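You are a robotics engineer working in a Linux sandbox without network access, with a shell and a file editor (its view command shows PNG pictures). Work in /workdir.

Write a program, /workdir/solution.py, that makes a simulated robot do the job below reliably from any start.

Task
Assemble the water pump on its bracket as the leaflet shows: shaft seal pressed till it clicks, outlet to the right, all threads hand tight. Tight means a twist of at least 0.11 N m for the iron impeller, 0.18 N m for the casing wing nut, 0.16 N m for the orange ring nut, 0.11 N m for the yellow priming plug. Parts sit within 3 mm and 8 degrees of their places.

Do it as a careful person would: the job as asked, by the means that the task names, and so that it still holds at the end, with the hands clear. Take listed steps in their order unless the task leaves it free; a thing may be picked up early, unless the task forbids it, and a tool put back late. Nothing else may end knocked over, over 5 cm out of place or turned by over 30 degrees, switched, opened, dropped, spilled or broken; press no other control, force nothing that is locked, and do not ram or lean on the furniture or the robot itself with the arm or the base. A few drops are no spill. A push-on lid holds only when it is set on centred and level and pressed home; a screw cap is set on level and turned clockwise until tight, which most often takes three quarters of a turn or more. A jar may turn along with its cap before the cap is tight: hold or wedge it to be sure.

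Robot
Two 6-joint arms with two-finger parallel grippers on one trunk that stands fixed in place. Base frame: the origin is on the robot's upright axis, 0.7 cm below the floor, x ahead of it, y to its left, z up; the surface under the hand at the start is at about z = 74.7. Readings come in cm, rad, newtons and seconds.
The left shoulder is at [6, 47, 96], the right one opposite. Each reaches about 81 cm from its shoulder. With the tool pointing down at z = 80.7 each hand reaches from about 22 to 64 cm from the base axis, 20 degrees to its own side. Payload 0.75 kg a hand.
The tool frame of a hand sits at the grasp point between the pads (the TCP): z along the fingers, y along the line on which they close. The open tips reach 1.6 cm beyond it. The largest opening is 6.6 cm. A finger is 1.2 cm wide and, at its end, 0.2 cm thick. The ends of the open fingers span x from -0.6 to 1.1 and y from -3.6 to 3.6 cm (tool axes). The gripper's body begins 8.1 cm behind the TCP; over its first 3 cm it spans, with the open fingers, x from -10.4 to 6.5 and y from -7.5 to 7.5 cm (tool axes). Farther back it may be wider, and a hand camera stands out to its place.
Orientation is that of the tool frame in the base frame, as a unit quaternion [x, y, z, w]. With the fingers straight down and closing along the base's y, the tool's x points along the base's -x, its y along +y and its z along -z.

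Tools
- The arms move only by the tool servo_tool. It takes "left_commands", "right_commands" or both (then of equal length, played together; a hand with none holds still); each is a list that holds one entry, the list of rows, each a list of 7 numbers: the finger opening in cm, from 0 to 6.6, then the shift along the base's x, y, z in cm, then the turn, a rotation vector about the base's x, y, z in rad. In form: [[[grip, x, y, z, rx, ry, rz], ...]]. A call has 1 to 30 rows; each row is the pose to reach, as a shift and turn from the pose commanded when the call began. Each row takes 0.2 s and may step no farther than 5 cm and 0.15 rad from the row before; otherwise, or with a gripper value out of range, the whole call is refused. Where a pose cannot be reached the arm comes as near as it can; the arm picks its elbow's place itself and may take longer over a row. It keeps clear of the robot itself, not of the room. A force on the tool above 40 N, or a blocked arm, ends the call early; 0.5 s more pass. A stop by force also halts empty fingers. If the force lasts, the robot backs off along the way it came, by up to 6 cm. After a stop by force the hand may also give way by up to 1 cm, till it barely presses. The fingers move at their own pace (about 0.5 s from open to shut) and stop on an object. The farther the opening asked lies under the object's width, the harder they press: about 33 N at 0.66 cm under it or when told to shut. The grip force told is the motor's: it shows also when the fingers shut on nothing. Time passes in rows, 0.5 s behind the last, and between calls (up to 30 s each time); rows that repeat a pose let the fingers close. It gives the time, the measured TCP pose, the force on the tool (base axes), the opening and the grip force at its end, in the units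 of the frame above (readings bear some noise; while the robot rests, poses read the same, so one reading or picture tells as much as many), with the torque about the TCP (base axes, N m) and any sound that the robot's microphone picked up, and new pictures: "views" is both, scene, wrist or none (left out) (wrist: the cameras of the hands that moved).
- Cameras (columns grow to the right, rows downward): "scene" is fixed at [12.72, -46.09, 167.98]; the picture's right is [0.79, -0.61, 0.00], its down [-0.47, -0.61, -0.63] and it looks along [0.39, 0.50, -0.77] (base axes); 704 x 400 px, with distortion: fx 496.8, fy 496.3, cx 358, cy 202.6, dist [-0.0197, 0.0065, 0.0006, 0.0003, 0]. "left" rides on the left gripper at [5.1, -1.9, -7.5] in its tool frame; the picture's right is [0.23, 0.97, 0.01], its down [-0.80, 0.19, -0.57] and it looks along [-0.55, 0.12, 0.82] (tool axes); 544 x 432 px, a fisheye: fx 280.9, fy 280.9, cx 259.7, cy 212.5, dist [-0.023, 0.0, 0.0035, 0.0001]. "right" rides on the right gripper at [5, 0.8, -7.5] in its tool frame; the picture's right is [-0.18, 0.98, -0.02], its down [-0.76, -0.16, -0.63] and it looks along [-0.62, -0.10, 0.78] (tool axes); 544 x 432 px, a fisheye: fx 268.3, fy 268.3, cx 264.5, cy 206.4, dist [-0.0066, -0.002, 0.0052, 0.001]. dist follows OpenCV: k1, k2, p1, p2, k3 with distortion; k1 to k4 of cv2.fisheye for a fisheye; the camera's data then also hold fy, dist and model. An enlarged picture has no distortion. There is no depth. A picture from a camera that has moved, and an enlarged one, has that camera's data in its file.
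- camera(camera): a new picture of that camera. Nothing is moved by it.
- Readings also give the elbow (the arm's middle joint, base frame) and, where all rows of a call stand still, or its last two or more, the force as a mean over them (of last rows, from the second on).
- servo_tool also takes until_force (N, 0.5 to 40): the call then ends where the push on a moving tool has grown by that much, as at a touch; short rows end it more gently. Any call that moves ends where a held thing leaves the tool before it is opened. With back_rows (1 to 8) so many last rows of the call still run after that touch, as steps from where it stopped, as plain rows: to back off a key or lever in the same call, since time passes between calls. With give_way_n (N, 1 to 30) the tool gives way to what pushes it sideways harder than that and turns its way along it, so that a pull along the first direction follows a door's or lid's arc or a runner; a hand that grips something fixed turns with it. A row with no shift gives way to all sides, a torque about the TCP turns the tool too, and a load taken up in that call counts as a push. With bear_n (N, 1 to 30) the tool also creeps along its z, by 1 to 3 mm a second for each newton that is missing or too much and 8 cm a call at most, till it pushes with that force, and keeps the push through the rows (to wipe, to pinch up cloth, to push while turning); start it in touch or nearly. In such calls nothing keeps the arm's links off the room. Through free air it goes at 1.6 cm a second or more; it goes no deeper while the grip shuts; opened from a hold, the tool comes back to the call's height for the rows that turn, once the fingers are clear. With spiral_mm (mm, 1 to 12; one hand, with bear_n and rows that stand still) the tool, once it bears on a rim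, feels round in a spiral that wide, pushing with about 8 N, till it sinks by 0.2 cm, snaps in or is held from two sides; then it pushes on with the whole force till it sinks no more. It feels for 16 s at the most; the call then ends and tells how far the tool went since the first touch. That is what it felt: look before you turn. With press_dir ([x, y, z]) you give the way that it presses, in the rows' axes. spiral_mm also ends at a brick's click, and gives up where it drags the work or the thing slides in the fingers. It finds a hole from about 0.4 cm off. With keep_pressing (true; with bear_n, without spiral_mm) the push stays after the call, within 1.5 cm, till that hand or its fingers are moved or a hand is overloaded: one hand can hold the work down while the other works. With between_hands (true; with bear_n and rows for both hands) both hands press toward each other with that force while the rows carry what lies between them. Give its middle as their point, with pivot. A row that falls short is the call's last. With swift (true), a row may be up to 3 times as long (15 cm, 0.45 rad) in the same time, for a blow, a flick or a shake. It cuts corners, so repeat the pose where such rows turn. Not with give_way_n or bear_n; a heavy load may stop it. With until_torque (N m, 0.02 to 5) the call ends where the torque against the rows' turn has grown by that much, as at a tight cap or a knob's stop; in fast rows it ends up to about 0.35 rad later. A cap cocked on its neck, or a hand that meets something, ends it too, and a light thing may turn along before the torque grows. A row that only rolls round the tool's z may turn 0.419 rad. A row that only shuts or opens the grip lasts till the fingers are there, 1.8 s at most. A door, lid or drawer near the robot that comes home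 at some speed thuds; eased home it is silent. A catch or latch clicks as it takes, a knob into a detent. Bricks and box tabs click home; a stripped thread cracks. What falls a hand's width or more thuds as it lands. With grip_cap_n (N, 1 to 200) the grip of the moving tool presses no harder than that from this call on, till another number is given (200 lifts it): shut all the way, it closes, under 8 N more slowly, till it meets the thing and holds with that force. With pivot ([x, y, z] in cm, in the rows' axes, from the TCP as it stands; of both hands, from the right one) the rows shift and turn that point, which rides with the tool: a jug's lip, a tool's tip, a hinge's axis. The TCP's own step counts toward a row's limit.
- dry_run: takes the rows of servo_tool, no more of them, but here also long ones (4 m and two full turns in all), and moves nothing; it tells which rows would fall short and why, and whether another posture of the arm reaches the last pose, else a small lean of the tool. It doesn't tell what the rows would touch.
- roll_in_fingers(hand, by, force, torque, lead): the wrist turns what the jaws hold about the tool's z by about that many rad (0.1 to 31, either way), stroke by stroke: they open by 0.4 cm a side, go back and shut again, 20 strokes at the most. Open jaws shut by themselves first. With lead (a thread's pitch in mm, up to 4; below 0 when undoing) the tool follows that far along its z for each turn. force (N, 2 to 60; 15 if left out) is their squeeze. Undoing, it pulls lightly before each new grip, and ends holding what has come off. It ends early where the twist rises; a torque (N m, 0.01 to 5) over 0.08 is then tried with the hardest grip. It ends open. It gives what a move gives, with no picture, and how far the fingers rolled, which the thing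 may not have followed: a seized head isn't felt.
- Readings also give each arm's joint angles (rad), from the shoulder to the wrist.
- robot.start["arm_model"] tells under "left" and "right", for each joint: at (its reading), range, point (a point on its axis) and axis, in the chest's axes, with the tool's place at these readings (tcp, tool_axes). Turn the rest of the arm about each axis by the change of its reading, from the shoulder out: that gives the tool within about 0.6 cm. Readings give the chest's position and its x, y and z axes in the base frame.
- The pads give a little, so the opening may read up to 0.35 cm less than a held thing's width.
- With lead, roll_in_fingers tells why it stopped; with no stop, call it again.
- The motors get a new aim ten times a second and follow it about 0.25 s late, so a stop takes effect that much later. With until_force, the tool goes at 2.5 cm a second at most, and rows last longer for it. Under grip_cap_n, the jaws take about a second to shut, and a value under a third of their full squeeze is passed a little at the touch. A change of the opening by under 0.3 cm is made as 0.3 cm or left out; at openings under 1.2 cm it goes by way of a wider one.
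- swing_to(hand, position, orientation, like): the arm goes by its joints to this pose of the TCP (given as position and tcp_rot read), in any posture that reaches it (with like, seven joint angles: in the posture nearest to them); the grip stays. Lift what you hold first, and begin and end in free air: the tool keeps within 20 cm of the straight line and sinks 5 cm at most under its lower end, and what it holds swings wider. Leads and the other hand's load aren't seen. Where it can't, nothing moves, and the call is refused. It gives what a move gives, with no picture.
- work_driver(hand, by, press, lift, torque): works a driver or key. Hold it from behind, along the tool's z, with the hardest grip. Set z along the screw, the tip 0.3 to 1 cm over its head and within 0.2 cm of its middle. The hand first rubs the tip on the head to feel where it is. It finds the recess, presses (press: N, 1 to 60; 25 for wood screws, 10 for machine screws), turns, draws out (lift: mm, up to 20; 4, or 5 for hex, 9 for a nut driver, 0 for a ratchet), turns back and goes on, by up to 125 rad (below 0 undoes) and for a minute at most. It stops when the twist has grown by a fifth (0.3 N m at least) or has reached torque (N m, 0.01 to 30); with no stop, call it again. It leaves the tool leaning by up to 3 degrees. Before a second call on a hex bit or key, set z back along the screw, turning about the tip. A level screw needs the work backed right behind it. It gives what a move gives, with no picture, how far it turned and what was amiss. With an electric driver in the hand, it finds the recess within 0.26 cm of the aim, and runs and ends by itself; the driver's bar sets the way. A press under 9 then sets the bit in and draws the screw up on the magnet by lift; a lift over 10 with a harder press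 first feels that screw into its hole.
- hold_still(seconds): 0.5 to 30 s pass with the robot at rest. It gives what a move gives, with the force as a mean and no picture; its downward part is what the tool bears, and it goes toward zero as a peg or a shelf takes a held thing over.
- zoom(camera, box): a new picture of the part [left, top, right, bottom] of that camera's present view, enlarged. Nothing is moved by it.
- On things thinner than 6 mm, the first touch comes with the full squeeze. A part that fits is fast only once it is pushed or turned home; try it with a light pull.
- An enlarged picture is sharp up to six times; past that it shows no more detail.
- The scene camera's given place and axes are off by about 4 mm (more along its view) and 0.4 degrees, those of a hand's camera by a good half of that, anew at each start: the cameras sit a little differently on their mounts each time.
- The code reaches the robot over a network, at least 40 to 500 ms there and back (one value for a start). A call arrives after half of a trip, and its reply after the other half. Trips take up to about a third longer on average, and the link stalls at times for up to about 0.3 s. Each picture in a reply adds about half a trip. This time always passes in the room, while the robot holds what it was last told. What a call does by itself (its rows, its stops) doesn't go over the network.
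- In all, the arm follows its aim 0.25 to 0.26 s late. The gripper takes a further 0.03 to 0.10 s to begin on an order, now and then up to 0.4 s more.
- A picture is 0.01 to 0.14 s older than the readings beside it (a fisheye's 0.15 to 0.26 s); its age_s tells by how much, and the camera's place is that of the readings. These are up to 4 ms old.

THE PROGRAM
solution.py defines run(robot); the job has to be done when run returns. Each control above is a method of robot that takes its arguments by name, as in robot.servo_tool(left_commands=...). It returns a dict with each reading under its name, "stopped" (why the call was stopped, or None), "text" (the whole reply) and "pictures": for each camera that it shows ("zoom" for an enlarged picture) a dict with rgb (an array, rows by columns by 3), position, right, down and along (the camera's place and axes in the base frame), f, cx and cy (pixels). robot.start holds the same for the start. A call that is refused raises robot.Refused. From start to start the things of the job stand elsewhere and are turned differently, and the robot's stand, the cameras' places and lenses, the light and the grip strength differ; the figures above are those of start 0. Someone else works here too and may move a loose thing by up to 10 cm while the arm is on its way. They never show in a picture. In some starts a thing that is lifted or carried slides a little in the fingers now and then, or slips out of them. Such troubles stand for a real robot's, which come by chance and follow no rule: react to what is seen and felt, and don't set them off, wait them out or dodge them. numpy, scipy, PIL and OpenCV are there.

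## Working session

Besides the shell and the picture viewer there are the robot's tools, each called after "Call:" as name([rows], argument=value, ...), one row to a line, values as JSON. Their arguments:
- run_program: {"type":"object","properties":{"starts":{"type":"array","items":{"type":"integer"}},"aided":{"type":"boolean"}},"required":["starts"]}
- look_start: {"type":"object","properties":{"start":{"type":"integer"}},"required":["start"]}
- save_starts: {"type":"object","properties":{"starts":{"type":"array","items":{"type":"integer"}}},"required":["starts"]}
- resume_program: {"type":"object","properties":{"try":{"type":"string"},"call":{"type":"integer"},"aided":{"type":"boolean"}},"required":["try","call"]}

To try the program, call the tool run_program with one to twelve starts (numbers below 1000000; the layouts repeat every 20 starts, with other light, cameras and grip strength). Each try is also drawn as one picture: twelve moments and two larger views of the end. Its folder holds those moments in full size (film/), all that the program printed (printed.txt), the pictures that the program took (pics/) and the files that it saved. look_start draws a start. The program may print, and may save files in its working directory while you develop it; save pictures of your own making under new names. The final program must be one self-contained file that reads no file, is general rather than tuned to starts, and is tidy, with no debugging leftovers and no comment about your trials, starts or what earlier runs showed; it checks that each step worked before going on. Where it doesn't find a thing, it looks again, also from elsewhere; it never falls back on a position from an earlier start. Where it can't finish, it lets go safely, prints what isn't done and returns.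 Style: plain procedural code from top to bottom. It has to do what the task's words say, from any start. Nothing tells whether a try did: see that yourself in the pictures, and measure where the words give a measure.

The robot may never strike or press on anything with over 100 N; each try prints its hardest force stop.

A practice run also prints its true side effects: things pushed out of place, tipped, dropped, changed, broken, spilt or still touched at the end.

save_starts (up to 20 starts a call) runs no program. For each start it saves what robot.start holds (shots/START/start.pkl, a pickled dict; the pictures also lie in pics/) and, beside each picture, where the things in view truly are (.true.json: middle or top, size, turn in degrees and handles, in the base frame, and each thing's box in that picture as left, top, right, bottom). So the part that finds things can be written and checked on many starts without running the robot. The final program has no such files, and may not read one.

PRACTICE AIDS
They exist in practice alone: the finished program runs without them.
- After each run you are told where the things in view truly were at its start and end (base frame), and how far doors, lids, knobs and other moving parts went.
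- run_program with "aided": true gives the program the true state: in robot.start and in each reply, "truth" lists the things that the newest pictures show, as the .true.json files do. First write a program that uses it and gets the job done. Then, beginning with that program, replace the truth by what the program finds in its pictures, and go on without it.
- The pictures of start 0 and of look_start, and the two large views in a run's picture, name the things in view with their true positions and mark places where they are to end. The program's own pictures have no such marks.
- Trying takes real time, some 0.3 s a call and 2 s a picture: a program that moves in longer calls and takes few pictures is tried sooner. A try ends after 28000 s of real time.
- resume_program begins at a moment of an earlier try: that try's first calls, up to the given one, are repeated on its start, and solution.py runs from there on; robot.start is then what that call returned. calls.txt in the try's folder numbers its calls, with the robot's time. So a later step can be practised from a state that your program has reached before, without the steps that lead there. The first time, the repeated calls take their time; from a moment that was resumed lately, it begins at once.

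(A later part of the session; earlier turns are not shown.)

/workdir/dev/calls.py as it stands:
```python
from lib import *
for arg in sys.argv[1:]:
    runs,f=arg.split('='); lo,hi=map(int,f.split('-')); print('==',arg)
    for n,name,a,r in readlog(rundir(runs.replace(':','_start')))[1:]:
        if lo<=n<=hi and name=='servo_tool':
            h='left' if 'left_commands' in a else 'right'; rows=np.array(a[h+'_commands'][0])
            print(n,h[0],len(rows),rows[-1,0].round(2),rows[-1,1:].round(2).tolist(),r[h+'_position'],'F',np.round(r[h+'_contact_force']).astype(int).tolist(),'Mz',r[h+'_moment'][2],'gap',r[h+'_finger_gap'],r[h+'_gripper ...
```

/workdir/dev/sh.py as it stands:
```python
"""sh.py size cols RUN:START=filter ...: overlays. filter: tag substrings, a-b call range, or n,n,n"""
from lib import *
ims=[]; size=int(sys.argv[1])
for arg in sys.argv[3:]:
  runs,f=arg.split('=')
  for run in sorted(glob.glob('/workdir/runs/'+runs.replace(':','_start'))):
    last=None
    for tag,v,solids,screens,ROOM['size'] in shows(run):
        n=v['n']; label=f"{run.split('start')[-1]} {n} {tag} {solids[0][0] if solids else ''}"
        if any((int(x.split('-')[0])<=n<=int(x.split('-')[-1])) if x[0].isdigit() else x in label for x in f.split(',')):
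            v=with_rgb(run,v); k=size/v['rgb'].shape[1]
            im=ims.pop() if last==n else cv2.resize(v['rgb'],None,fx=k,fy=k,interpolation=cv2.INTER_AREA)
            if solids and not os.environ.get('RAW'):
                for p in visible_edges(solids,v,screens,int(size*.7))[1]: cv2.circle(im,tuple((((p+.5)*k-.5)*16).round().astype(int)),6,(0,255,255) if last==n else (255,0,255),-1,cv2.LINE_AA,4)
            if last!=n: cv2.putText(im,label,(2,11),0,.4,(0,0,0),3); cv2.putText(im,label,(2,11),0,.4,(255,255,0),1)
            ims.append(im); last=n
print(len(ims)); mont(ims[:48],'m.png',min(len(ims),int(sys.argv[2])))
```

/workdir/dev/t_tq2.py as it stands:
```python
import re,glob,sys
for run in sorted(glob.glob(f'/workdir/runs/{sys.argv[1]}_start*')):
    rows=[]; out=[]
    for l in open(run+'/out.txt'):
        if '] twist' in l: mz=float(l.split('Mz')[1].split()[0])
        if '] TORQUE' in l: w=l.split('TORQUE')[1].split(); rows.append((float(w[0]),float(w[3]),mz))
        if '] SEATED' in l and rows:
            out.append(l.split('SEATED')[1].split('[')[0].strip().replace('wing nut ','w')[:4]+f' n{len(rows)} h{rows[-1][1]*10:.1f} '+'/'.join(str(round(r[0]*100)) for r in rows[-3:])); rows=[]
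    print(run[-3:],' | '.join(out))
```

Call:
run_program(starts=[243,246,248,251,252,254,255,256,258,259], aided=true)

```text
start 243: the program ran to its end; ended at 3029 s after 1835 calls; force stops 0; side effects: none; picture: runs/028_start243/film.png
truly, at the start (base frame, cm): brass shim middle [50.2, -34.7, 76.4], turned -83.0 degrees; cream diffuser middle [32.6, -11.2, 77.0], turned 100.0 degrees; red neck ring middle [49.2, 22.3, 74.9]; large casing gasket middle [59.1, -38.6, 76.5], turned -98.0 degrees; blue pump casing middle [61.3, -8.3, 77.9], turned -173.0 degrees; check valve middle [66.8, -52.6, 75.7], turned -120.0 degrees; grey hose tail middle [43.2, 3.7, 76.8], turned 143.0 degrees; green plug washer middle [43.5, -38.8, 75.7], turned -85.0 degrees; shaft seal middle [47.9, -52.1, 75.2], turned -72.0 degrees; iron impeller middle [40.5, 24.0, 75.9], turned 146.0 degrees; casing wing nut middle [40.7, -43.8, 76.3], turned -129.0 degrees; casing wing nut middle [37.2, -27.6, 75.3], turned -55.0 degrees; casing wing nut middle [47.0, -45.9, 76.3], turned -112.0 degrees; orange ring nut middle [56.6, 10.5, 75.6], turned -103.0 degrees; yellow priming plug middle [41.9, -55.3, 75.7], turned -121.0 degrees; yellow tee spanner middle [50.0, -58.6, 80.2], turned -2.0 degrees
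truly, at the end (base frame, cm): large casing gasket middle [51.5, -19.1, 77.9], turned -56.0 degrees; blue pump casing middle [51.5, -20.3, 81.3], turned -92.0 degrees; grey hose tail middle [51.5, -19.0, 87.0], turned 110.0 degrees; green plug washer middle [51.3, -25.3, 82.4], turned -37.0 degrees; casing wing nut middle [56.3, -22.1, 83.0], turned 116.0 degrees; casing wing nut middle [51.7, -13.5, 83.0], turned -55.0 degrees; casing wing nut middle [46.5, -21.7, 83.0], turned -129.0 degrees; orange ring nut middle [51.5, -19.1, 84.6], turned -1.0 degrees; yellow priming plug middle [51.3, -25.2, 82.9], turned -83.0 degrees; yellow tee spanner middle [50.0, -58.6, 80.2], turned -2.0 degrees; rubber grommet middle [44.2, 39.3, 76.5], turned -126.0 degrees; rubber grommet middle [47.3, 47.5, 76.6], turned -92.0 degrees; rubber intake sleeve middle [40.4, -60.8, 76.0], turned -84.0 degrees; dowel sleeve middle [36.0, -67.1, 75.4], turned -59.0 degrees; rubber grommet middle [52.2, 46.8, 76.5], turned -36.0 degrees; starter shim middle [55.0, 46.4, 76.5], turned -92.0 degrees
The pump is assembled.
real 4396 cpu 255 pics 322 mem 419

start 246: the program ran to its end; ended at 3823 s after 2270 calls; force stops 0; side effects: none; picture: runs/028_start246/film.png
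truly, at the start (base frame, cm): brass shim middle [43.6, -25.9, 74.1], turned -117.0 degrees; cream diffuser middle [28.1, -22.1, 75.6], turned -128.0 degrees; red neck ring middle [52.9, 39.4, 73.3]; large casing gasket middle [58.1, -26.9, 75.0], turned -95.0 degrees; blue pump casing middle [61.9, 9.1, 76.4], turned -90.0 degrees; check valve middle [40.5, -13.3, 74.2], turned 159.0 degrees; grey hose tail middle [60.4, 23.3, 75.3], turned -160.0 degrees; green plug washer middle [47.8, -29.4, 74.5], turned -88.0 degrees; shaft seal middle [63.7, -49.2, 73.6], turned 136.0 degrees; iron impeller middle [66.9, 30.4, 74.4], turned 26.0 degrees; casing wing nut middle [48.2, 9.2, 73.8], turned 54.0 degrees; casing wing nut middle [53.0, -12.7, 74.4], turned 13.0 degrees; casing wing nut middle [36.9, -36.8, 73.8], turned 95.0 degrees; orange ring nut middle [28.9, -0.2, 74.1], turned -87.0 degrees; yellow priming plug middle [34.4, -30.7, 74.2], turned 132.0 degrees; yellow tee spanner middle [47.0, -46.0, 78.2], turned -4.0 degrees
truly, at the end (base frame, cm): cream diffuser middle [49.8, -6.5, 78.9], turned 138.0 degrees; large casing gasket middle [49.8, -6.6, 76.5], turned 18.0 degrees; blue pump casing middle [49.7, -7.8, 80.0], turned -94.0 degrees; check valve middle [49.8, -6.6, 83.9], turned -160.0 degrees; grey hose tail middle [49.9, -6.6, 86.0], turned -134.0 degrees; green plug washer middle [49.3, -12.9, 81.1], turned -55.0 degrees; iron impeller middle [49.8, -6.6, 79.0], turned -168.0 degrees; casing wing nut middle [50.2, -0.7, 81.8], turned -94.0 degrees; casing wing nut middle [44.6, -9.1, 81.8], turned 14.0 degrees; casing wing nut middle [54.7, -9.8, 81.8], turned 100.0 degrees; orange ring nut middle [49.8, -6.5, 83.5], turned -81.0 degrees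; yellow priming plug middle [49.3, -12.9, 81.7], turned 33.0 degrees; yellow tee spanner middle [47.0, -46.0, 78.2], turned -4.0 degrees; rubber intake sleeve middle [38.5, -50.0, 74.4], turned -119.0 degrees; dowel sleeve middle [34.3, -57.8, 73.9], turned -65.0 degrees; rubber grommet middle [44.8, 56.9, 74.8], turned -58.0 degrees
The pump is assembled.
real 5661 cpu 301 pics 368 mem 401

start 248: the program ran to its end; ended at 4501 s after 2559 calls; force stops 7, the hardest at 51 N; side effects: none; picture: runs/028_start248/film.png
truly, at the start (base frame, cm): brass shim middle [43.8, -16.6, 75.4], turned -111.0 degrees; cream diffuser middle [50.5, 16.1, 76.9], turned 54.0 degrees; red neck ring middle [66.6, 30.6, 74.6]; large casing gasket middle [60.1, -20.3, 76.3], turned -97.0 degrees; blue pump casing middle [65.3, 14.5, 77.7], turned -95.0 degrees; check valve middle [43.0, -22.3, 76.4], turned 57.0 degrees; grey hose tail middle [56.1, 39.9, 76.6], turned 9.0 degrees; green plug washer middle [49.3, -19.4, 76.2], turned -104.0 degrees; shaft seal middle [72.7, -25.9, 74.9], turned -62.0 degrees; iron impeller middle [38.9, 27.6, 75.6], turned 34.0 degrees; casing wing nut middle [61.3, -6.3, 75.1], turned 179.0 degrees; casing wing nut middle [40.6, -0.5, 75.1], turned 9.0 degrees; casing wing nut middle [29.4, -3.6, 75.1], turned 46.0 degrees; orange ring nut middle [33.1, 15.8, 75.4], turned 145.0 degrees; yellow priming plug middle [41.1, -9.7, 75.4], turned -27.0 degrees; yellow tee spanner middle [48.1, -39.8, 79.7], turned -6.0 degrees
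truly, at the end (base frame, cm): large casing gasket middle [52.4, -0.6, 77.8], turned -120.0 degrees; blue pump casing middle [52.3, -1.9, 81.3], turned -96.0 degrees; check valve middle [52.5, -0.6, 85.2], turned 126.0 degrees; grey hose tail middle [52.4, -0.7, 87.2], turned 19.0 degrees; green plug washer middle [51.7, -7.0, 82.4], turned -97.0 degrees; casing wing nut middle [62.5, -3.6, 75.1], turned -117.0 degrees; casing wing nut middle [53.0, 5.2, 83.1], turned -177.0 degrees; casing wing nut middle [57.1, -4.0, 83.1], turned -34.0 degrees; orange ring nut middle [52.4, -0.6, 84.8], turned -107.0 degrees; yellow priming plug middle [51.7, -7.0, 83.3], turned 162.0 degrees; rubber intake sleeve middle [33.5, -44.6, 75.6], turned -40.0 degrees; dowel sleeve middle [37.2, -48.0, 75.2], turned -88.0 degrees; yellow tee spanner middle [48.1, -39.8, 79.7], turned -6.0 degrees; dowel sleeve middle [34.5, -59.2, 75.2], turned -66.0 degrees; finned cylinder head middle [44.6, -55.0, 75.7], turned -65.0 degrees; rubber grommet middle [49.1, 60.7, 76.2], turned -58.0 degrees
skipped wing nut 3
skipped washer
The pump is assembled.
real 5876 cpu 360 pics 482 mem 364

start 251: the program ran to its end; ended at 4335 s after 2271 calls; force stops 2, the hardest at 40 N; side effects: none; picture: runs/028_start251/film.png
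truly, at the start (base frame, cm): brass shim middle [47.6, -8.9, 76.4], turned -95.0 degrees; cream diffuser middle [30.1, 5.3, 77.1], turned 118.0 degrees; red neck ring middle [47.7, 52.4, 74.9]; large casing gasket middle [56.4, -11.7, 76.5], turned -90.0 degrees; blue pump casing middle [57.1, 24.0, 78.0], turned -121.0 degrees; check valve middle [70.2, 40.3, 75.7], turned 137.0 degrees; grey hose tail middle [32.2, 29.7, 76.8], turned 177.0 degrees; green plug washer middle [41.9, -9.6, 75.7], turned -96.0 degrees; shaft seal middle [57.5, -22.0, 76.1], turned 106.0 degrees; iron impeller middle [54.0, 2.9, 76.9], turned -71.0 degrees; casing wing nut middle [39.8, 24.5, 75.4], turned -51.0 degrees; casing wing nut middle [43.5, -17.4, 76.3], turned -1.0 degrees; casing wing nut middle [29.9, -20.2, 75.4], turned 124.0 degrees; orange ring nut middle [29.7, 39.7, 75.7], turned -125.0 degrees; yellow priming plug middle [54.7, 10.4, 76.3], turned -179.0 degrees; yellow tee spanner middle [48.7, -31.9, 79.8], turned 1.0 degrees
truly, at the end (base frame, cm): brass shim middle [48.0, 7.6, 79.2], turned -47.0 degrees; large casing gasket middle [48.0, 7.6, 78.1], turned -125.0 degrees; blue pump casing middle [48.1, 6.3, 81.7], turned -89.0 degrees; check valve middle [48.0, 7.6, 85.6], turned 93.0 degrees; grey hose tail middle [48.1, 7.5, 87.7], turned 73.0 degrees; green plug washer middle [48.1, 1.1, 82.8], turned -59.0 degrees; shaft seal middle [48.1, 7.6, 78.5], turned 137.0 degrees; iron impeller middle [48.1, 7.6, 80.7], turned 64.0 degrees; casing wing nut middle [48.0, 13.5, 83.4], turned 60.0 degrees; casing wing nut middle [43.0, 4.6, 83.4], turned 143.0 degrees; casing wing nut middle [53.2, 4.7, 83.4], turned -55.0 degrees; orange ring nut middle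 [48.1, 7.6, 85.1], turned -51.0 degrees; yellow priming plug middle [48.2, 1.1, 83.3], turned 39.0 degrees; dowel sleeve middle [33.8, -46.5, 75.3], turned -61.0 degrees; dowel sleeve middle [35.5, -53.7, 75.3], turned -46.0 degrees; rubber intake sleeve middle [34.8, -34.4, 75.8], turned -130.0 degrees
The pump is assembled.
real 7221 cpu 265 pics 333 mem 405

start 252: the program ran to its end; ended at 3402 s after 2041 calls; force stops 1, the hardest at 40 N; side effects: none; picture: runs/028_start252/film.png
truly, at the start (base frame, cm): brass shim middle [43.5, -19.7, 75.0], turned -87.0 degrees; cream diffuser middle [29.8, 17.4, 76.4], turned -74.0 degrees; red neck ring middle [35.0, 34.3, 74.2]; large casing gasket middle [59.4, -19.9, 75.8], turned -87.0 degrees; blue pump casing middle [55.9, 14.1, 77.2], turned -20.0 degrees; check valve middle [63.3, -31.4, 75.1], turned 34.0 degrees; grey hose tail middle [36.6, 8.1, 76.1], turned 170.0 degrees; green plug washer middle [47.7, -18.8, 75.0], turned -84.0 degrees; shaft seal middle [74.6, -26.1, 74.5], turned -27.0 degrees; iron impeller middle [71.7, 32.9, 75.2], turned 20.0 degrees; casing wing nut middle [46.8, -25.1, 75.6], turned -158.0 degrees; casing wing nut middle [34.0, -3.7, 74.7], turned 72.0 degrees; casing wing nut middle [56.9, -10.2, 74.7], turned 107.0 degrees; orange ring nut middle [33.5, 28.1, 75.0], turned 3.0 degrees; yellow priming plug middle [42.7, 2.2, 75.6], turned -106.0 degrees; yellow tee spanner middle [51.1, -40.4, 79.1], turned 3.0 degrees
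truly, at the end (base frame, cm): brass shim middle [49.3, -0.9, 78.4], turned -7.0 degrees; cream diffuser middle [49.3, -0.9, 79.6], turned 18.0 degrees; red neck ring middle [49.2, -0.7, 80.6]; large casing gasket middle [49.3, -0.9, 77.3], turned -38.0 degrees; blue pump casing middle [49.3, -2.1, 80.7], turned -88.0 degrees; check valve middle [49.3, -0.9, 84.4], turned 128.0 degrees; grey hose tail middle [49.4, -0.9, 86.4], turned 158.0 degrees; green plug washer middle [49.6, -7.1, 81.8], turned 170.0 degrees; casing wing nut middle [44.5, -3.9, 82.4], turned -171.0 degrees; casing wing nut middle [49.0, 4.7, 82.4], turned 51.0 degrees; casing wing nut middle [54.3, -3.5, 82.4], turned -117.0 degrees; orange ring nut middle [49.3, -0.9, 84.0], turned 31.0 degrees; yellow priming plug middle [49.5, -7.1, 82.3], turned -47.0 degrees; dowel sleeve middle [36.0, -55.6, 74.7], turned -33.0 degrees; rubber intake sleeve middle [41.6, -43.3, 75.2], turned -103.0 degrees; dowel sleeve middle [40.8, -48.9, 74.7], turned -134.0 degrees
The pump is assembled.
real 5230 cpu 197 pics 318 mem 390

start 254: the program ran to its end; ended at 3432 s after 2119 calls; force stops 0; side effects: none; picture: runs/028_start254/film.png
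truly, at the start (base frame, cm): brass shim middle [41.6, -23.1, 75.8], turned -108.0 degrees; cream diffuser middle [37.1, -4.9, 77.3], turned 11.0 degrees; red neck ring middle [46.9, 38.9, 75.0]; large casing gasket middle [56.0, -28.4, 76.7], turned -104.0 degrees; blue pump casing middle [60.2, 9.2, 78.2], turned 82.0 degrees; check valve middle [28.6, -36.1, 75.9], turned 92.0 degrees; grey hose tail middle [54.5, 31.6, 77.0], turned 33.0 degrees; green plug washer middle [41.3, -27.5, 75.9], turned -93.0 degrees; shaft seal middle [54.2, -37.1, 76.3], turned -6.0 degrees; iron impeller middle [41.8, 21.2, 76.1], turned 67.0 degrees; casing wing nut middle [66.2, -10.6, 75.5], turned -177.0 degrees; casing wing nut middle [51.3, 5.1, 75.5], turned 44.0 degrees; casing wing nut middle [36.6, -24.8, 76.5], turned 120.0 degrees; orange ring nut middle [30.8, 3.8, 75.8], turned -156.0 degrees; yellow priming plug middle [45.8, -11.8, 76.5], turned 161.0 degrees; yellow tee spanner middle [42.4, -45.4, 80.5], turned -12.0 degrees
truly, at the end (base frame, cm): brass shim middle [50.7, -6.7, 79.4], turned -149.0 degrees; cream diffuser middle [50.6, -6.7, 80.7], turned 13.0 degrees; large casing gasket middle [50.6, -6.8, 78.3], turned 52.0 degrees; blue pump casing middle [50.3, -8.0, 81.9], turned -102.0 degrees; grey hose tail middle [50.6, -6.8, 87.9], turned 81.0 degrees; green plug washer middle [49.2, -13.1, 83.0], turned -63.0 degrees; shaft seal middle [50.6, -6.7, 78.7], turned -74.0 degrees; iron impeller middle [50.6, -6.7, 80.9], turned -25.0 degrees; casing wing nut middle [55.0, -10.7, 83.7], turned 80.0 degrees; casing wing nut middle [44.9, -8.6, 83.7], turned 78.0 degrees; casing wing nut middle [51.9, -0.9, 83.7], turned -52.0 degrees; orange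 ring nut middle [50.6, -6.7, 85.4], turned 3.0 degrees; yellow priming plug middle [49.2, -13.2, 83.6], turned 97.0 degrees; yellow tee spanner middle [42.4, -45.4, 80.5], turned -12.0 degrees; rubber intake sleeve middle [29.0, -52.8, 76.1], turned -117.0 degrees; dowel sleeve middle [24.6, -55.5, 75.6], turned -148.0 degrees
The pump is assembled.
real 5103 cpu 211 pics 306 mem 402

start 255: the program ran to its end; ended at 4169 s after 2658 calls; force stops 0; side effects: none; picture: runs/028_start255/film.png
truly, at the start (base frame, cm): brass shim middle [52.0, -13.6, 76.4], turned -104.0 degrees; cream diffuser middle [42.4, 19.1, 77.0], turned -127.0 degrees; red neck ring middle [53.9, 48.4, 74.9]; large casing gasket middle [62.0, -15.9, 76.5], turned -100.0 degrees; blue pump casing middle [62.4, 22.1, 77.9], turned -6.0 degrees; check valve middle [48.0, -3.3, 76.0], turned 28.0 degrees; grey hose tail middle [75.3, 34.4, 76.8], turned 178.0 degrees; green plug washer middle [45.5, -17.1, 75.7], turned -95.0 degrees; shaft seal middle [55.9, -29.2, 75.2], turned -84.0 degrees; iron impeller middle [49.2, 31.6, 75.9], turned -58.0 degrees; casing wing nut middle [29.7, -10.9, 75.4], turned -80.0 degrees; casing wing nut middle [34.6, -10.7, 75.4], turned 25.0 degrees; casing wing nut middle [30.8, -17.7, 75.4], turned -171.0 degrees; orange ring nut middle [37.5, 3.3, 75.6], turned -61.0 degrees; yellow priming plug middle [47.6, -12.8, 76.6], turned 90.0 degrees; yellow tee spanner middle [50.5, -35.0, 80.3], turned -6.0 degrees
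truly, at the end (base frame, cm): large casing gasket middle [54.4, 4.3, 77.9], turned -29.0 degrees; blue pump casing middle [54.3, 3.1, 81.3], turned -96.0 degrees; check valve middle [54.5, 4.3, 85.0], turned 66.0 degrees; grey hose tail middle [54.5, 4.3, 87.0], turned 173.0 degrees; green plug washer middle [53.8, -1.8, 82.4], turned -52.0 degrees; casing wing nut middle [49.3, 2.0, 83.0], turned 112.0 degrees; casing wing nut middle [59.0, 1.0, 83.0], turned -109.0 degrees; casing wing nut middle [55.0, 9.9, 83.0], turned 155.0 degrees; orange ring nut middle [54.4, 4.3, 84.6], turned 86.0 degrees; yellow priming plug middle [53.8, -1.8, 82.9], turned -57.0 degrees; dowel sleeve middle [38.1, -42.9, 75.5], turned -106.0 degrees; rubber intake sleeve middle [39.4, -38.1, 75.9], turned -49.0 degrees; dowel sleeve middle [39.3, -57.1, 75.5], turned -123.0 degrees; yellow tee spanner middle [50.5, -35.0, 80.3], turned -6.0 degrees; finned cylinder head middle [48.1, -48.3, 75.9], turned -68.0 degrees; black cylinder barrel middle [61.7, -43.8, 78.2], turned -112.0 degrees
The pump is assembled.
real 6625 cpu 277 pics 424 mem 399

start 256: the program ran to its end; ended at 4689 s after 2803 calls; force stops 2, the hardest at 40 N; side effects: none; picture: runs/028_start256/film.png
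truly, at the start (base frame, cm): brass shim middle [52.7, -26.4, 76.8], turned -93.0 degrees; cream diffuser middle [37.9, -3.6, 77.4], turned -18.0 degrees; red neck ring middle [52.8, 30.8, 75.2]; large casing gasket middle [61.0, -30.1, 76.9], turned -88.0 degrees; blue pump casing middle [58.7, 5.1, 78.3], turned -166.0 degrees; check valve middle [57.7, -17.3, 76.6], turned -180.0 degrees; grey hose tail middle [32.0, 7.1, 77.2], turned -11.0 degrees; green plug washer middle [51.1, -35.1, 76.0], turned -101.0 degrees; shaft seal middle [47.0, -30.1, 76.5], turned 95.0 degrees; iron impeller middle [41.5, 31.5, 76.2], turned -96.0 degrees; casing wing nut middle [77.8, -31.9, 75.7], turned 179.0 degrees; casing wing nut middle [49.5, -45.7, 75.7], turned -154.0 degrees; casing wing nut middle [27.3, -36.7, 75.7], turned -65.0 degrees; orange ring nut middle [66.3, 22.8, 76.0], turned -130.0 degrees; yellow priming plug middle [48.9, -21.1, 76.1], turned 78.0 degrees; yellow tee spanner middle [54.1, -50.2, 80.6], turned 1.0 degrees
truly, at the end (base frame, cm): brass shim middle [53.4, -10.6, 79.5], turned 136.0 degrees; cream diffuser middle [53.3, -10.7, 80.7], turned -27.0 degrees; red neck ring middle [53.3, -10.5, 81.7]; large casing gasket middle [53.3, -10.7, 78.3], turned 6.0 degrees; blue pump casing middle [53.4, -12.0, 81.8], turned -89.0 degrees; check valve middle [53.4, -10.7, 85.6], turned 104.0 degrees; grey hose tail middle [53.4, -10.7, 87.7], turned -41.0 degrees; green plug washer middle [53.4, -17.0, 82.9], turned -85.0 degrees; shaft seal middle [53.3, -10.7, 78.8], turned 139.0 degrees; casing wing nut middle [53.2, -4.9, 83.5], turned 151.0 degrees; casing wing nut middle [48.4, -13.6, 83.5], turned -43.0 degrees; casing wing nut middle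 [58.4, -13.5, 83.5], turned -90.0 degrees; orange ring nut middle [53.3, -10.7, 85.2], turned -32.0 degrees; yellow priming plug middle [53.4, -17.0, 83.4], turned -70.0 degrees; yellow tee spanner middle [54.1, -50.2, 80.6], turned 1.0 degrees; rubber intake sleeve middle [45.6, -54.4, 76.2], turned -89.0 degrees
The pump is assembled.
real 7764 cpu 238 pics 394 mem 394

start 258: the program ran to its end; ended at 3418 s after 2157 calls; force stops 2, the hardest at 40 N; side effects: none; picture: runs/028_start258/film.png
truly, at the start (base frame, cm): brass shim middle [41.1, -22.7, 74.6], turned -121.0 degrees; cream diffuser middle [64.3, 6.4, 76.1], turned 162.0 degrees; red neck ring middle [60.9, -12.6, 73.9]; large casing gasket middle [55.3, -29.1, 75.5], turned -105.0 degrees; blue pump casing middle [51.5, 5.2, 77.0], turned -110.0 degrees; check valve middle [61.5, -48.8, 74.7], turned 129.0 degrees; grey hose tail middle [67.3, 25.9, 75.8], turned -172.0 degrees; green plug washer middle [44.7, -32.7, 74.7], turned -104.0 degrees; shaft seal middle [38.8, -37.5, 74.7], turned 64.0 degrees; iron impeller middle [38.6, 6.1, 74.9], turned -34.0 degrees; casing wing nut middle [35.7, -26.2, 75.3], turned 21.0 degrees; casing wing nut middle [34.8, -4.3, 74.4], turned 64.0 degrees; casing wing nut middle [33.7, -12.0, 74.4], turned 25.0 degrees; orange ring nut middle [43.1, 25.3, 74.6], turned 66.0 degrees; yellow priming plug middle [40.0, -8.5, 74.7], turned 128.0 degrees; yellow tee spanner middle [40.9, -46.9, 78.7], turned -13.0 degrees
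truly, at the end (base frame, cm): brass shim middle [49.9, -8.4, 78.1], turned -152.0 degrees; cream diffuser middle [49.9, -8.5, 79.4], turned 148.0 degrees; red neck ring middle [50.0, -8.6, 80.4]; large casing gasket middle [49.9, -8.5, 77.0], turned -85.0 degrees; blue pump casing middle [49.6, -9.7, 80.5], turned -104.0 degrees; check valve middle [49.9, -8.5, 84.3], turned -138.0 degrees; grey hose tail middle [49.9, -8.5, 86.4], turned -139.0 degrees; green plug washer middle [48.4, -14.7, 81.6], turned -91.0 degrees; shaft seal middle [49.9, -8.5, 77.5], turned -162.0 degrees; iron impeller middle [49.9, -8.5, 79.5], turned -31.0 degrees; casing wing nut middle [51.2, -2.8, 82.2], turned -44.0 degrees; casing wing nut middle [44.3, -10.1, 82.2], turned -157.0 degrees; casing wing nut middle [54.1, -12.4, 82.3], turned -137.0 degrees; orange ring nut middle [49.9, -8.5, 83.9], turned 162.0 degrees; yellow priming plug middle [48.4, -14.7, 82.1], turned 118.0 degrees; yellow tee spanner middle [40.9, -46.9, 78.7], turned -13.0 degrees
The pump is assembled.
real 6660 cpu 214 pics 313 mem 390

start 259: the program ran to its end; ended at 3764 s after 1927 calls; force stops 0; side effects: none; picture: runs/028_start259/film.png
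truly, at the start (base frame, cm): brass shim middle [40.3, -27.0, 74.3], turned -111.0 degrees; cream diffuser middle [59.8, -15.5, 75.8], turned 176.0 degrees; red neck ring middle [41.8, 27.8, 73.6]; large casing gasket middle [54.4, -31.2, 75.2], turned -94.0 degrees; blue pump casing middle [59.1, 5.5, 76.7], turned -112.0 degrees; check valve middle [33.8, -46.7, 74.4], turned 91.0 degrees; grey hose tail middle [49.4, 27.5, 75.5], turned -20.0 degrees; green plug washer middle [39.7, -33.6, 74.4], turned -90.0 degrees; shaft seal middle [75.1, -41.1, 73.9], turned 50.0 degrees; iron impeller middle [63.5, 19.3, 74.6], turned 129.0 degrees; casing wing nut middle [45.0, -19.8, 73.8], turned 163.0 degrees; casing wing nut middle [24.4, -20.4, 74.1], turned -161.0 degrees; casing wing nut middle [40.6, -11.5, 74.3], turned -167.0 degrees; orange ring nut middle [37.7, 7.1, 74.3], turned -155.0 degrees; yellow priming plug middle [55.4, -46.4, 74.4], turned 171.0 degrees; yellow tee spanner middle [43.8, -50.2, 78.7], turned -7.0 degrees
truly, at the end (base frame, cm): large casing gasket middle [48.7, -11.0, 76.7], turned -134.0 degrees; blue pump casing middle [48.6, -12.3, 80.2], turned -97.0 degrees; check valve middle [48.8, -11.1, 84.0], turned -140.0 degrees; grey hose tail middle [48.7, -11.0, 86.1], turned 19.0 degrees; green plug washer middle [47.9, -17.4, 81.3], turned -52.0 degrees; casing wing nut middle [43.4, -13.3, 82.0], turned -94.0 degrees; casing wing nut middle [49.5, -5.3, 82.0], turned 41.0 degrees; casing wing nut middle [53.4, -14.6, 82.0], turned -171.0 degrees; orange ring nut middle [48.7, -11.0, 83.6], turned -116.0 degrees; yellow priming plug middle [47.9, -17.4, 81.9], turned 85.0 degrees; yellow tee spanner middle [43.8, -50.2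, 78.7], turned -7.0 degrees; rubber intake sleeve middle [29.1, -58.0, 74.6], turned -127.0 degrees; dowel sleeve middle [29.4, -63.3, 74.1], turned -85.0 degrees; rubber grommet middle [48.0, 57.1, 75.0], turned -118.0 degrees; rubber grommet middle [51.5, 47.5, 75.0], turned -68.0 degrees; rubber grommet middle [53.3, 52.4, 75.0], turned -89.0 degrees
The pump is assembled.
real 5344 cpu 470 pics 333 mem 435
```

```bash
cd /workdir/dev && for s in 243 246 248 251 252 254 255 256 258 259; do echo "== $s"; ./lg "028:$s" 'SETBACK|!!|Error' 2>/dev/null | grep -v "heard" | cut -c1-170 | head -40; done
```

```text
== 243
== 028_start243
620 SETBACK the neck ring is not seen in its place 
766 SETBACK the neck ring is not to be seen 
1038 !! (right hand): the torque grew by the amount asked
1587 !! right hand (row 1: the arm can't take that pose from this posture; short by 
1827 !! (right hand): the torque grew by the amount asked
== 246
== 028_start246
243 SETBACK the shim is not where it was 
780 SETBACK the neck ring is not seen in its place 
802 SETBACK the neck ring is not seen in the fingers 
997 !! (right hand): the held thing left the tool
== 248
== 028_start248
470 !! (left hand): the torque grew by the amount asked
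604 SETBACK the neck ring is not seen in the fingers 
1406 !! (left hand): the torque grew by the amount asked
1428 SETBACK the fingers have missed the wing nut 3 
1431 !! (right hand): F 40 N 
1431 SETBACK the right arm has not got to its goal: (right hand): F 40 N 
1463 !! (right hand): F 46 N 
1484 SETBACK the fingers have missed the wing nut 3 
1500 !! (right hand): F 40 N 
1515 SETBACK the fingers have missed the wing nut 3 
1532 !! (right hand): F 43 N 
1550 SETBACK the fingers have missed the wing nut 3 
1550 SETBACK SKIPPED wing nut 3
1671 SETBACK the plug is not on its thread 
1824 SETBACK no hand can look there 
1983 SETBACK the washer is not to be seen 
2141 SETBACK the washer is not to be seen 
2284 SETBACK the washer is not to be seen 
2284 SETBACK SKIPPED washer
2551 !! (left hand): the torque grew by the amount asked
== 251
== 028_start251
344 !! (left hand): F 40 N 
344 SETBACK the impeller does not come up 
1299 !! (left hand): the torque grew by the amount asked
1560 SETBACK the washer is not seen in the fingers 
1983 SETBACK the plug is not on its thread 
2019 !! (left hand): F 40 N 
2019 SETBACK the plug does not come up 
2042 !! (left hand): the torque grew by the amount asked
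== 252
== 028_start252
492 !! (left hand): the torque grew by the amount asked
1283 !! (right hand): F 40 N 
1308 SETBACK the wing nut 3 is not where it was 
1553 SETBACK the fingers have missed the washer 
1574 SETBACK the fingers have missed the washer 
1600 SETBACK the fingers have missed the washer 
1800 !! (right hand): the torque grew by the amount asked
2033 !! (left hand): the torque grew by the amount asked
== 254
== 028_start254
263 SETBACK the seal is not seen in the fingers 
533 !! (right hand): the torque grew by the amount asked
== 255
== 028_start255
131 SETBACK row 2 steps farther than a row can; nothing moved Error Traceback (most recent call last):
431 SETBACK the impeller is not where it was 
638 !! (left hand): the torque grew by the amount asked
769 SETBACK the neck ring is not seen in the fingers 
1026 SETBACK the wing nut 1 is not on its thread 
1656 !! (left hand): the torque grew by the amount asked
1761 !! (right hand): the torque grew by the amount asked
2117 SETBACK the washer has shifted 
2649 !! (left hand): the torque grew by the amount asked
== 256
== 028_start256
293 !! (right hand): the held thing left the tool
293 SETBACK the right arm has not got to its goal: (right hand): the held thing left the tool
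348 SETBACK the fingers have missed the shim 
349 !! right hand (row 1: the arm can't take that pose from this posture; short by 
369 !! (right hand): the held thing left the tool
369 SETBACK the right arm has not got to its goal: (right hand): the held thing left the tool
1846 !! (right hand): the torque grew by the amount asked
2797 !! right hand (row 1: the arm can't take that pose from this posture; short by 
== 258
== 028_start258
615 SETBACK the neck ring does not come up 
1378 !! (right hand): the torque grew by the amount asked
2019 SETBACK the ring nut does not go on 
2137 !! (right hand): the torque grew by the amount asked
== 259
== 028_start259
484 !! (right hand): the torque grew by the amount asked
954 !! right hand (row 1: the arm can't take that pose from this posture; short by 
1118 !! (right hand): the torque grew by the amount asked
1120 !! right hand (row 1: the arm is stretched; short by .0 cm and .14 rad)
1165 !! (right hand): the held thing left the tool
1166 SETBACK the wing nut is not seen in the fingers 
1383 !! (right hand): the held thing left the tool
1397 SETBACK the wing nut is not seen in the fingers 
1516 !! (right hand): the torque grew by the amount asked
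1700 !! right hand (row 1: the arm can't take that pose from this posture; short by 
1919 !! (right hand): the torque grew by the amount asked
1921 !! right hand (row 1: the arm can't take that pose from this posture; short by 
```

```bash
cd /workdir/dev && python3 t_tq2.py 028 | cut -c1-200
```

```text
243 impe n11 h0.3 -4/23/23 | w1 n14 h0.6 2/14/43 | w2 n16 h0.9 6/23/52 | w3 n16 h1.6 2/-5/54 | plug n10 h-0.7 0/3/73 | ring n7 h1.0 0/8/53
246 impe n27 h0.4 6/12/19 | w1 n26 h-0.8 -12/2/51 | w2 n18 h0.6 13/27/105 | w3 n13 h0.7 -1/-1/35 | plug n11 h-0.8 -1/-1/71 | ring n8 h0.6 1/-2/79
248 impe n18 h-0.2 1/14/22 | w1 n20 h0.3 0/8/36 | w2 n38 h1.0 4/2/55 | valv n2 h2.2 2/0 | ring n12 h0.9 6/3/58
251 impe n11 h0.5 0/13/19 | w1 n19 h0.1 4/21/62 | w2 n28 h1.6 -17/23/53 | w3 n19 h0.2 2/26/48 | plug n20 h-0.4 -13/1/27 | ring n9 h1.3 -1/15/40
252 impe n17 h0.2 5/20/33 | w1 n19 h1.0 18/-12/58 | w2 n35 h0.7 -3/30/94 | w3 n16 h0.6 -3/6/46 | plug n12 h-0.4 7/-6/80 | ring n13 h0.9 0/0/91
254 impe n15 h0.4 -2/17/26 | w1 n25 h1.3 4/16/62 | w2 n19 h0.2 -12/23/89 | w3 n15 h1.0 -5/-1/39 | plug n10 h-0.9 -4/3/62 | ring n11 h0.8 9/-2/88
255 impe n19 h0.2 4/17/36 | w1 n2 h5.6 0/0 | w1 n19 h0.2 -5/27/64 | w2 n34 h0.4 19/13/81 | w3 n17 h-0.2 2/2/40 | plug n20 h0.1 18/-16/24 | ring n13 h0.7 1/4/73
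256 impe n18 h0.1 5/19/24 | w1 n84 h0.4 -10/-10/47 | w2 n24 h0.6 2/-32/47 | w3 n17 h1.3 -4/6/50 | plug n13 h-0.3 12/12/91 | ring n13 h0.7 5/5/74
258 impe n11 h0.5 1/-3/26 | w1 n20 h0.5 2/-14/50 | w2 n17 h-0.2 -1/12/33 | w3 n14 h0.7 1/11/60 | plug n9 h-0.6 -1/1/101 | ring n10 h0.8 0/19/63
259 impe n12 h0.8 2/3/33 | w1 n19 h0.4 -10/2/74 | w2 n15 h-0.2 7/10/78 | w3 n14 h1.2 -2/29/52 | plug n9 h-0.2 -7/-1/72 | ring n8 h0.8 0/26/90
```

```bash
cd /workdir/dev && ./lg '028:248' . 1405-1830 210 | grep -v "TORQUE\|regrip\|twist" | head -90
```

```text
== 028_start248
1406 !! (left hand): the torque grew by the amount asked
1409 sight wing nut 2 [7.57 -3.14 -6.31 .58 .57 -1.27] -.24
1413 SEATED wing nut 2 [-1.5 1.5 0 -.8 1.4 .9] ([57.1, -4.0, 83.1], -35.0, 0)
1413 STATE wing nut 3 mount
1413 plan wing nut 3 .00 ('right', False, ([41., 41.]), (1.3)) 29.51 
1413 plan wing nut 3 .25 ('right', False, ([35., 36.]), (1.3)) 12.57 
1413 plan wing nut 3 -.25 ('right', False, ([51., 52.]), (2.9)) 11.69 
1413 plan wing nut 3 .55 ('right', False, ([46., 46.]), (1.2)) 18.71 
1413 plan wing nut 3 -.55 ('right', False, ([51., 52.]), (2.9)) 11.45 
1416 sight wing nut 3 [.22 -.09 .44 -.31 .55 -.16] .21
1422 sight wing nut 3 [-.1 -.6 -.15 .49 .08 .87] .17
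1427 at grip [-.21 -.79 -.87] 10.20
1428 gap .00 3.36 25.90
1428 SETBACK the fingers have missed the wing nut 3 
1431 !! (right hand): F 40 N 
1431 SETBACK the right arm has not got to its goal: (right hand): F 40 N 
1431 STATE wing nut 3 find_again
1452 inspect wing nut 3 [63.04 -2.64 .11] tilt .79 .14
1452 STATE wing nut 3 mount
1452 plan wing nut 3 .00 ('right', True, ([46., 46.]), (.3)) 21.05 
1452 plan wing nut 3 .25 ('right', False, ([51., 52.]), (1.2)) 30.32 
1452 plan wing nut 3 -.25 ('right', True, ([46., 46.]), (.3)) 24.55 
1452 plan wing nut 3 .55 ('right', False, ([51., 52.]), (2.8)) 46.42 
1452 plan wing nut 3 -.55 ('right', False, ([53., 52.]), (1.3)) 34.26 
1455 sight wing nut 3 [.74 -.89 1. .99 -.64 .33] .17
1463 !! (right hand): F 46 N 
1464 sight wing nut 3 [.06 .13 -.19 -.1 .14 -.28] .17
1471 !! (right hand): F 43 N 
1483 at grip [1.38 -1.01 -18.27] 33.00
1484 gap .00 .25 25.60
1484 SETBACK the fingers have missed the wing nut 3 
1490 inspect wing nut 3 [63.01 -2.73 .16] tilt .57 .15
1490 STATE wing nut 3 mount
1490 plan wing nut 3 .00 ('right', True, ([46., 46.]), (.3)) 22.12 
1490 plan wing nut 3 .25 ('right', False, ([51., 52.]), (1.2)) 29.74 
1490 plan wing nut 3 -.25 ('right', True, ([46., 46.]), (.3)) 24.20 
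1490 plan wing nut 3 .55 ('right', False, ([51., 52.]), (2.8)) 42.12 
1490 plan wing nut 3 -.55 ('right', False, ([52., 52.]), (1.3)) 32.10 
1493 sight wing nut 3 [.9 -.53 .68 .94 .2 -.5 ] .17
1500 !! (right hand): F 40 N 
1502 sight wing nut 3 [.22 -.08 -.18 .05 .5 .14] .17
1508 !! (right hand): F 51 N 
1514 at grip [.33 -1.05 -18.54] 19.00
1515 gap .00 .25 25.40
1515 SETBACK the fingers have missed the wing nut 3 
1521 inspect wing nut 3 [62.98 -2.78 .16] tilt 1.22 .13
1521 STATE wing nut 3 mount
1521 plan wing nut 3 .00 ('right', True, ([45., 46.]), (.3)) 23.22 
1521 plan wing nut 3 .25 ('right', False, ([50., 52.]), (1.2)) 31.12 
1521 plan wing nut 3 -.25 ('right', True, ([45., 46.]), (.3)) 24.91 
1521 plan wing nut 3 .55 ('right', False, ([51., 52.]), (2.8)) 42.37 
1521 plan wing nut 3 -.55 ('right', False, ([45., 46.]), (1.2)) 31.50 
1524 sight wing nut 3 [1.67 -1.21 .5 1.63 .59 .23] .18
1532 !! (right hand): F 43 N 
1533 sight wing nut 3 [.05 .16 -.18 -.38 .28 -.54] .16
1541 !! (right hand): F 42 N 
1549 at grip [1.29 -2.25 -18.64] 17.50
1550 gap .00 .25 23.40
1550 SETBACK the fingers have missed the wing nut 3 
1550 SETBACK SKIPPED wing nut 3
1557 inspect wing nut 3 [63. -2.75 .15] tilt .86 .15
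1557 STATE washer mount
1557 plan washer .00 ('right', True, ([17., 17.]), (2.2)) 1.53 
1559 sight washer [-.05 .08 0 .7 .06 -.93] .08
1569 sight washer [.08 -.13 0 -.32 .17 -.33] .04
1577 at grip [.53 .28 1.9 ] 3.70
1578 gap 2.11 2.21 33.30
1580 watch [.8 -1.5 -.2 -1.2 -.1 .2] .06 -.05
1582 watch [.1 .2 0 .1 0 -.2] -.01 sway [.1 -.3 -.1] off [-.9 .8 -.1 -4.5 -1.9 11.7]
1586 watch [0 0 0 0 0 -.1] -.01 sway [0 -.4 .1] off [0 .6 .5 .1 -.1 4.3]
1589 aligned [.1 -.3 -2. ]
1594 down [-.5 -.8 -1.8] [6.0, 6.6, 8.9] ([51.8, -6.9, 82.5], -95.0, 0)
1595 watch [0 .1 0 0 0 -.1] -.03 sway [.3 -.6 -.1] off [-.2 -.1 .1 .2 .9 2. ]
1598 SEATED washer [0 .3 0 .1 .8 1.5] ([51.8, -6.9, 82.4], -95.0, 0)
1598 STATE plug mount
1598 plan plug .00 ('right', True, ([39., 52.]), (.5)) 4.87 
1600 sight plug [-1.19 .46 .97 -.6 -1.47 .16] .08
1605 sight plug [-1.36 .87 -.72 -.16 .4 -.37] .12
1613 at grip [.3 .03 .73] 4.10
1614 gap .38 .50 33.20
1616 watch [1.3 .1 .3 .6 .1 .8] .20 -.04
1618 watch [.2 -.3 .4 -.2 0 .2] .21 sway [-.6 -.6 0 ] off [-.3 0 -.4 .4 -2.6 25.7]
1619 washer [1.32 -1.36 1.25]
1622 watch [0 0 .2 .1 .1 -.2] .20 sway [0 -.4 -.4] off [0 .2 -.2 .1 -1.1 15.1]
1623 washer [1.09 -.71 .63]
1624 aligned [.2 .2 -2.4]
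1633 wiggle .89 [-.98 .58 -2.38] [-.99 .34 -2.26] 6.80
1633 down [-2.1 1. -11.1] [-.7, -.8, 6.8] ([51.9, -7.1, 84.0], -80.0, 0)
1634 watch [.1 .2 -.1 .1 0 -.3] .23 sway [-.3 -.8 -.2] off [.1 0 -.2 2.4 -.9 11. ]
```

```bash
cd /workdir/dev && grep -n -A22 "row 2 steps" ../runs/028_start255/out.txt | cut -c1-200 | head -40; python3 calls.py 028:255=128-133
```

```text
1:[131 c22] SETBACK row 2 steps farther than a row can; nothing moved Error Traceback (most recent call last):
2-  File "solution.py", line 2096, in attempt
3-    step(*arguments)
4-    ~~~~^^^^^^^^^^^^
5-  File "solution.py", line 1386, in take_stock
6-    measure_bracket(likely_places("bracket", layers_of(views), True, 1)[0], views)
7-    ~~~~~~~~~~~~~~~^^^^^^^^^^^^^^^^^^^^^^^^^^^^^^^^^^^^^^^^^^^^^^^^^^^^^^^^^^^^^^^
8-  File "solution.py", line 1257, in measure_bracket
9-    look_at(pose[:3, 3] + 1.5 * UP, 8, [hand], np.array([-np.cos(angle), -np.sin(angle), 1.3]))
10-    ~~~~~~~^^^^^^^^^^^^^^^^^^^^^^^^^^^^^^^^^^^^^^^^^^^^^^^^^^^^^^^^^^^^^^^^^^^^^^^^^^^^^^^^^^^^
11-  File "solution.py", line 718, in look_at
12-    travel(hand, tool, FULL_OPEN)
13-    ~~~~~~^^^^^^^^^^^^^^^^^^^^^^^
14-  File "solution.py", line 656, in travel
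15-    park(OTHER[hand])
16-    ~~~~^^^^^^^^^^^^^
17-  File "solution.py", line 687, in park
18-    follow(hand, joints_for(hand, np.array([lifted, goal])))
19-    ~~~~~~^^^^^^^^^^^^^^^^^^^^^^^^^^^^^^^^^^^^^^^^^^^^^^^^^^
20-  File "solution.py", line 515, in follow
21-    stopped = play(hand, paced(forward(hand, aims), pace), grip, **options)
22-  File "solution.py", line 488, in play
23-    reply = command("servo_tool", **{hand + "_commands": [rows]}, **options)
--
33:Refused: row 2 steps farther than a row can; nothing moved
34-
35-[274 c44] left reg [ 0.05  0.04  0.01 -0.36  0.08  0.1 ] [0.03 0.  ]
36-[274 c44] right reg [-0.02  0.01 -0.01  0.36 -0.08 -0.1 ] [0.03 0.  ]
37-[278 c64] inspect casing [60.65 22.73  0.1 ] tilt 0.23 0.15
38-[281 c80] inspect diffuser [42.05 19.46  0.2 ] tilt 0.52 0.18
39-[285 c83] inspect gasket [ 61.75 -15.38   1.85] tilt 0.58 0.09
40-[289 c84] inspect impeller [48.72 31.97  0.2 ] tilt 0.34 0.16
41-[292 c86] inspect ring nut [37.17  3.63  0.23] tilt 0.32 0.19
42-[295 c87] inspect neck ring [53.34 48.9   0.04] tilt 0.23 0.06
43-[298 c90] inspect hose tail [74.71 35.02  0.2 ] tilt 0.20 0.12
44-[302 c93] inspect valve [47.75 -2.66  0.3 ] tilt 13.90 0.08
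45-[305 c94] inspect washer [ 45.18 -16.87   1.19] tilt 0.30 0.09
46-[308 c95] inspect seal [ 55.77 -28.78  -0.06] tilt 1.24 0.09
47-[311 c98] inspect plug [ 47.46 -10.9    1.75] tilt 90.17 0.19
48-[314 c98] inspect shim [ 51.79 -13.14   1.68] tilt 0.08 0.12
== 028:255=128-133
128 l 10 6.6 [-4.53, -5.8, -1.39, -0.04, -0.07, 1.03] [46.73, 3.05, 91.51] F [3, -3, 4] Mz 0.12 gap 6.6 0.0
132 l 15 6.6 [-13.59, 14.44, 5.32, 0.26, 0.3, -1.65] [33.1, 17.49, 96.22] F [9, -10, 1] Mz -0.01 gap 6.6 0.1
```

```bash
cd /workdir/dev && ./lg '028:248' . 1633-1830 210 | grep -v "regrip\|twist" | head -60; python3 calls.py 028:248=1426-1432 | cut -c1-200;  python3 calls.py 028:248=1453-1472 | cut -c1-200
```

```text
== 028_start248
1633 wiggle .89 [-.98 .58 -2.38] [-.99 .34 -2.26] 6.80
1633 down [-2.1 1. -11.1] [-.7, -.8, 6.8] ([51.9, -7.1, 84.0], -80.0, 0)
1634 watch [.1 .2 -.1 .1 0 -.3] .23 sway [-.3 -.8 -.2] off [.1 0 -.2 2.4 -.9 11. ]
1635 washer [.76 -.66 .33]
1641 watch [0 0 .1 0 0 0 ] .19 sway [-.4 -.5 0 ] off [-.3 -.2 -.5 .3 -1.3 13.4]
1642 washer [.75 -.8 .52]
1645 aligned [0 -.3 -1.1]
1659 down [-.4 -.3 -4. ] [8.8, 1.4, 7.7] ([51.7, -7.0, 83.3], -82.0, 0)
1660 watch [-2. -1.3 .9 -.4 .9 .7] .16 sway [-.3 -1. 0 ] off [.7 -.5 -1.3 0 1.3 3.9]
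1661 washer [.02 -1.82 .12]
1661 strokes [75. 140] least [0 65.]
1664 TORQUE .02 -.00 height .37 tilt 0 yaw 54 ([51.7, -7.0, 83.3], -127.0, 0)
1671 TORQUE .00 -.00 height .22 tilt 12 yaw -18 ([51.7, -7.0, 83.3], 162.0, 0)
1671 SETBACK the plug is not on its thread 
1676 inspect plug [52.7 -6.08 7.03] tilt 3.33 .13
1679 inspect washer [52.39 -6.15 7.92] tilt 7.47 -.08
1682 inspect washer [52.42 -6.37 7.97] tilt 2.86 -.16
1682 STATE washer find_again
1705 inspect washer [49.88 -19.02 1.39] tilt 60.27 -.31
1824 SETBACK no hand can look there 
1824 STATE washer find_again
== 028:248=1426-1432
1426 r 1 4.36 [0.1, -0.06, -0.12, 0.0, 0.0, -0.01] [60.46, -6.14, 76.12] F [-14, -9, 7] Mz 0.22 gap 4.33 0.1
1427 r 1 4.36 [0.03, -0.12, -0.16, -0.0, -0.0, 0.0] [60.5, -6.13, 76.12] F [-15, -9, 10] Mz 0.31 gap 4.33 0.4
1428 r 2 0.0 [0.0, 0.0, 0.0, 0.0, 0.0, 0.0] [60.46, -6.13, 75.83] F [-14, -6, 6] Mz -0.24 gap 0.0 25.9
1429 r 2 1.0 [0.0, 0.0, 0.0, 0.0, 0.0, 0.0] [60.5, -6.11, 75.78] F [-16, -8, 6] Mz -0.27 gap 1.0 0.1
1430 r 8 1.0 [0.43, 0.32, 6.16, 0.01, -0.03, 0.0] [60.88, -5.89, 80.01] F [16, 8, -8] Mz -0.28 gap 1.0 0.0
1431 r 11 6.6 [-2.36, -5.75, 0.19, -0.32, 0.16, -0.17] [60.61, -6.67, 82.79] F [4, 1, 0] Mz 0.14 gap 6.6 0.0
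1432 r 30 6.6 [-2.37, -3.53, 6.62, -0.68, -1.56, 2.5] [58.52, -10.22, 90.38] F [4, 2, 5] Mz 0.06 gap 6.6 0.1
== 028:248=1453-1472
1453 r 30 1.25 [1.97, 4.21, 4.69, 0.92, 1.84, -2.33] [61.34, -5.03, 86.06] F [1, 0, 4] Mz 0.11 gap 1.27 0.0
1454 r 3 1.25 [-0.0, 0.13, -8.17, 0.01, -0.0, 0.01] [61.18, -4.9, 78.03] F [2, 2, 4] Mz 0.18 gap 1.27 0.1
1456 r 1 1.25 [0.03, -0.04, -0.51, 0.0, -0.01, 0.01] [61.17, -4.9, 77.5] F [-4, -4, 7] Mz 0.31 gap 1.27 0.0
1457 r 1 1.25 [0.03, -0.03, -0.51, 0.0, -0.01, 0.01] [61.19, -4.74, 77.51] F [-5, -4, 13] Mz 0.31 gap 1.27 0.1
1458 r 1 1.25 [-0.01, -0.16, -0.89, -0.01, -0.01, 0.01] [61.36, -4.66, 77.55] F [-13, -8, 17] Mz 0.42 gap 1.27 0.1
1459 r 1 1.25 [-0.22, -0.25, -0.97, -0.02, -0.01, 0.02] [61.44, -4.62, 77.59] F [-13, -8, 22] Mz 0.26 gap 1.27 0.1
1460 r 1 1.25 [-0.32, -0.29, -1.01, -0.02, -0.0, 0.02] [61.41, -4.55, 77.62] F [-18, -10, 26] Mz -0.04 gap 1.27 0.0
1461 r 1 1.25 [-0.32, -0.4, -1.08, -0.02, 0.01, 0.02] [61.4, -4.57, 77.63] F [-3, -3, 28] Mz 0.27 gap 1.27 0.0
1462 r 1 1.25 [-0.29, -0.36, -1.01, -0.02, 0.0, 0.01] [61.4, -4.59, 77.64] F [-1, 0, 33] Mz 0.42 gap 1.27 0.0
1463 r 1 1.25 [-0.28, -0.34, -0.98, -0.02, 0.0, 0.01] [61.41, -4.63, 77.49] F [15, 6, -1] Mz 0.25 gap 1.27 0.1
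1465 r 1 1.25 [-0.24, -0.24, -0.4, -0.02, -0.01, 0.02] [61.24, -4.74, 77.42] F [6, 5, -1] Mz -0.2 gap 1.27 0.0
1466 r 1 1.25 [-0.07, -0.14, -0.48, -0.02, -0.02, 0.02] [61.23, -4.74, 77.46] F [-2, 0, 4] Mz -0.37 gap 1.27 0.0
1467 r 1 1.25 [-0.06, -0.15, -0.49, -0.01, -0.01, 0.01] [61.27, -4.69, 77.57] F [12, 7, 5] Mz 0.03 gap 1.27 0.2
1468 r 1 1.25 [-0.07, -0.25, -0.48, -0.01, 0.0, 0.0] [61.26, -4.7, 77.61] F [18, 10, 6] Mz 0.02 gap 1.27 0.1
1469 r 1 1.25 [-0.07, -0.23, -0.48, -0.01, 0.0, 0.0] [61.24, -4.74, 77.63] F [-7, -1, 10] Mz -0.47 gap 1.27 0.1
1470 r 1 1.25 [-0.15, -0.17, -1.55, -0.01, -0.0, 0.0] [61.23, -4.76, 77.6] F [-6, -6, 24] Mz 0.42 gap 1.27 0.1
1471 r 1 1.25 [-0.19, -0.11, -1.5, -0.01, -0.0, 0.0] [61.33, -4.6, 77.69] F [2, 2, 0] Mz -0.11 gap 1.27 0.0
1472 r 1 1.25 [-0.19, -0.26, -1.62, -0.01, 0.01, -0.0] [61.43, -4.6, 77.76] F [-2, -3, 10] Mz 0.37 gap 1.27 0.0
```

```bash
cd /workdir/dev && python3 sh.py 380 4 028:248=1416-1464 && ls ../runs/028_start248/film | head -20
```

```text
5
00_0s.png
01_74s.png
02_170s.png
03_474s.png
04_811s.png
05_1114s.png
06_1524s.png
07_2089s.png
08_2711s.png
09_3336s.png
10_3896s.png
11_4501s.png
```

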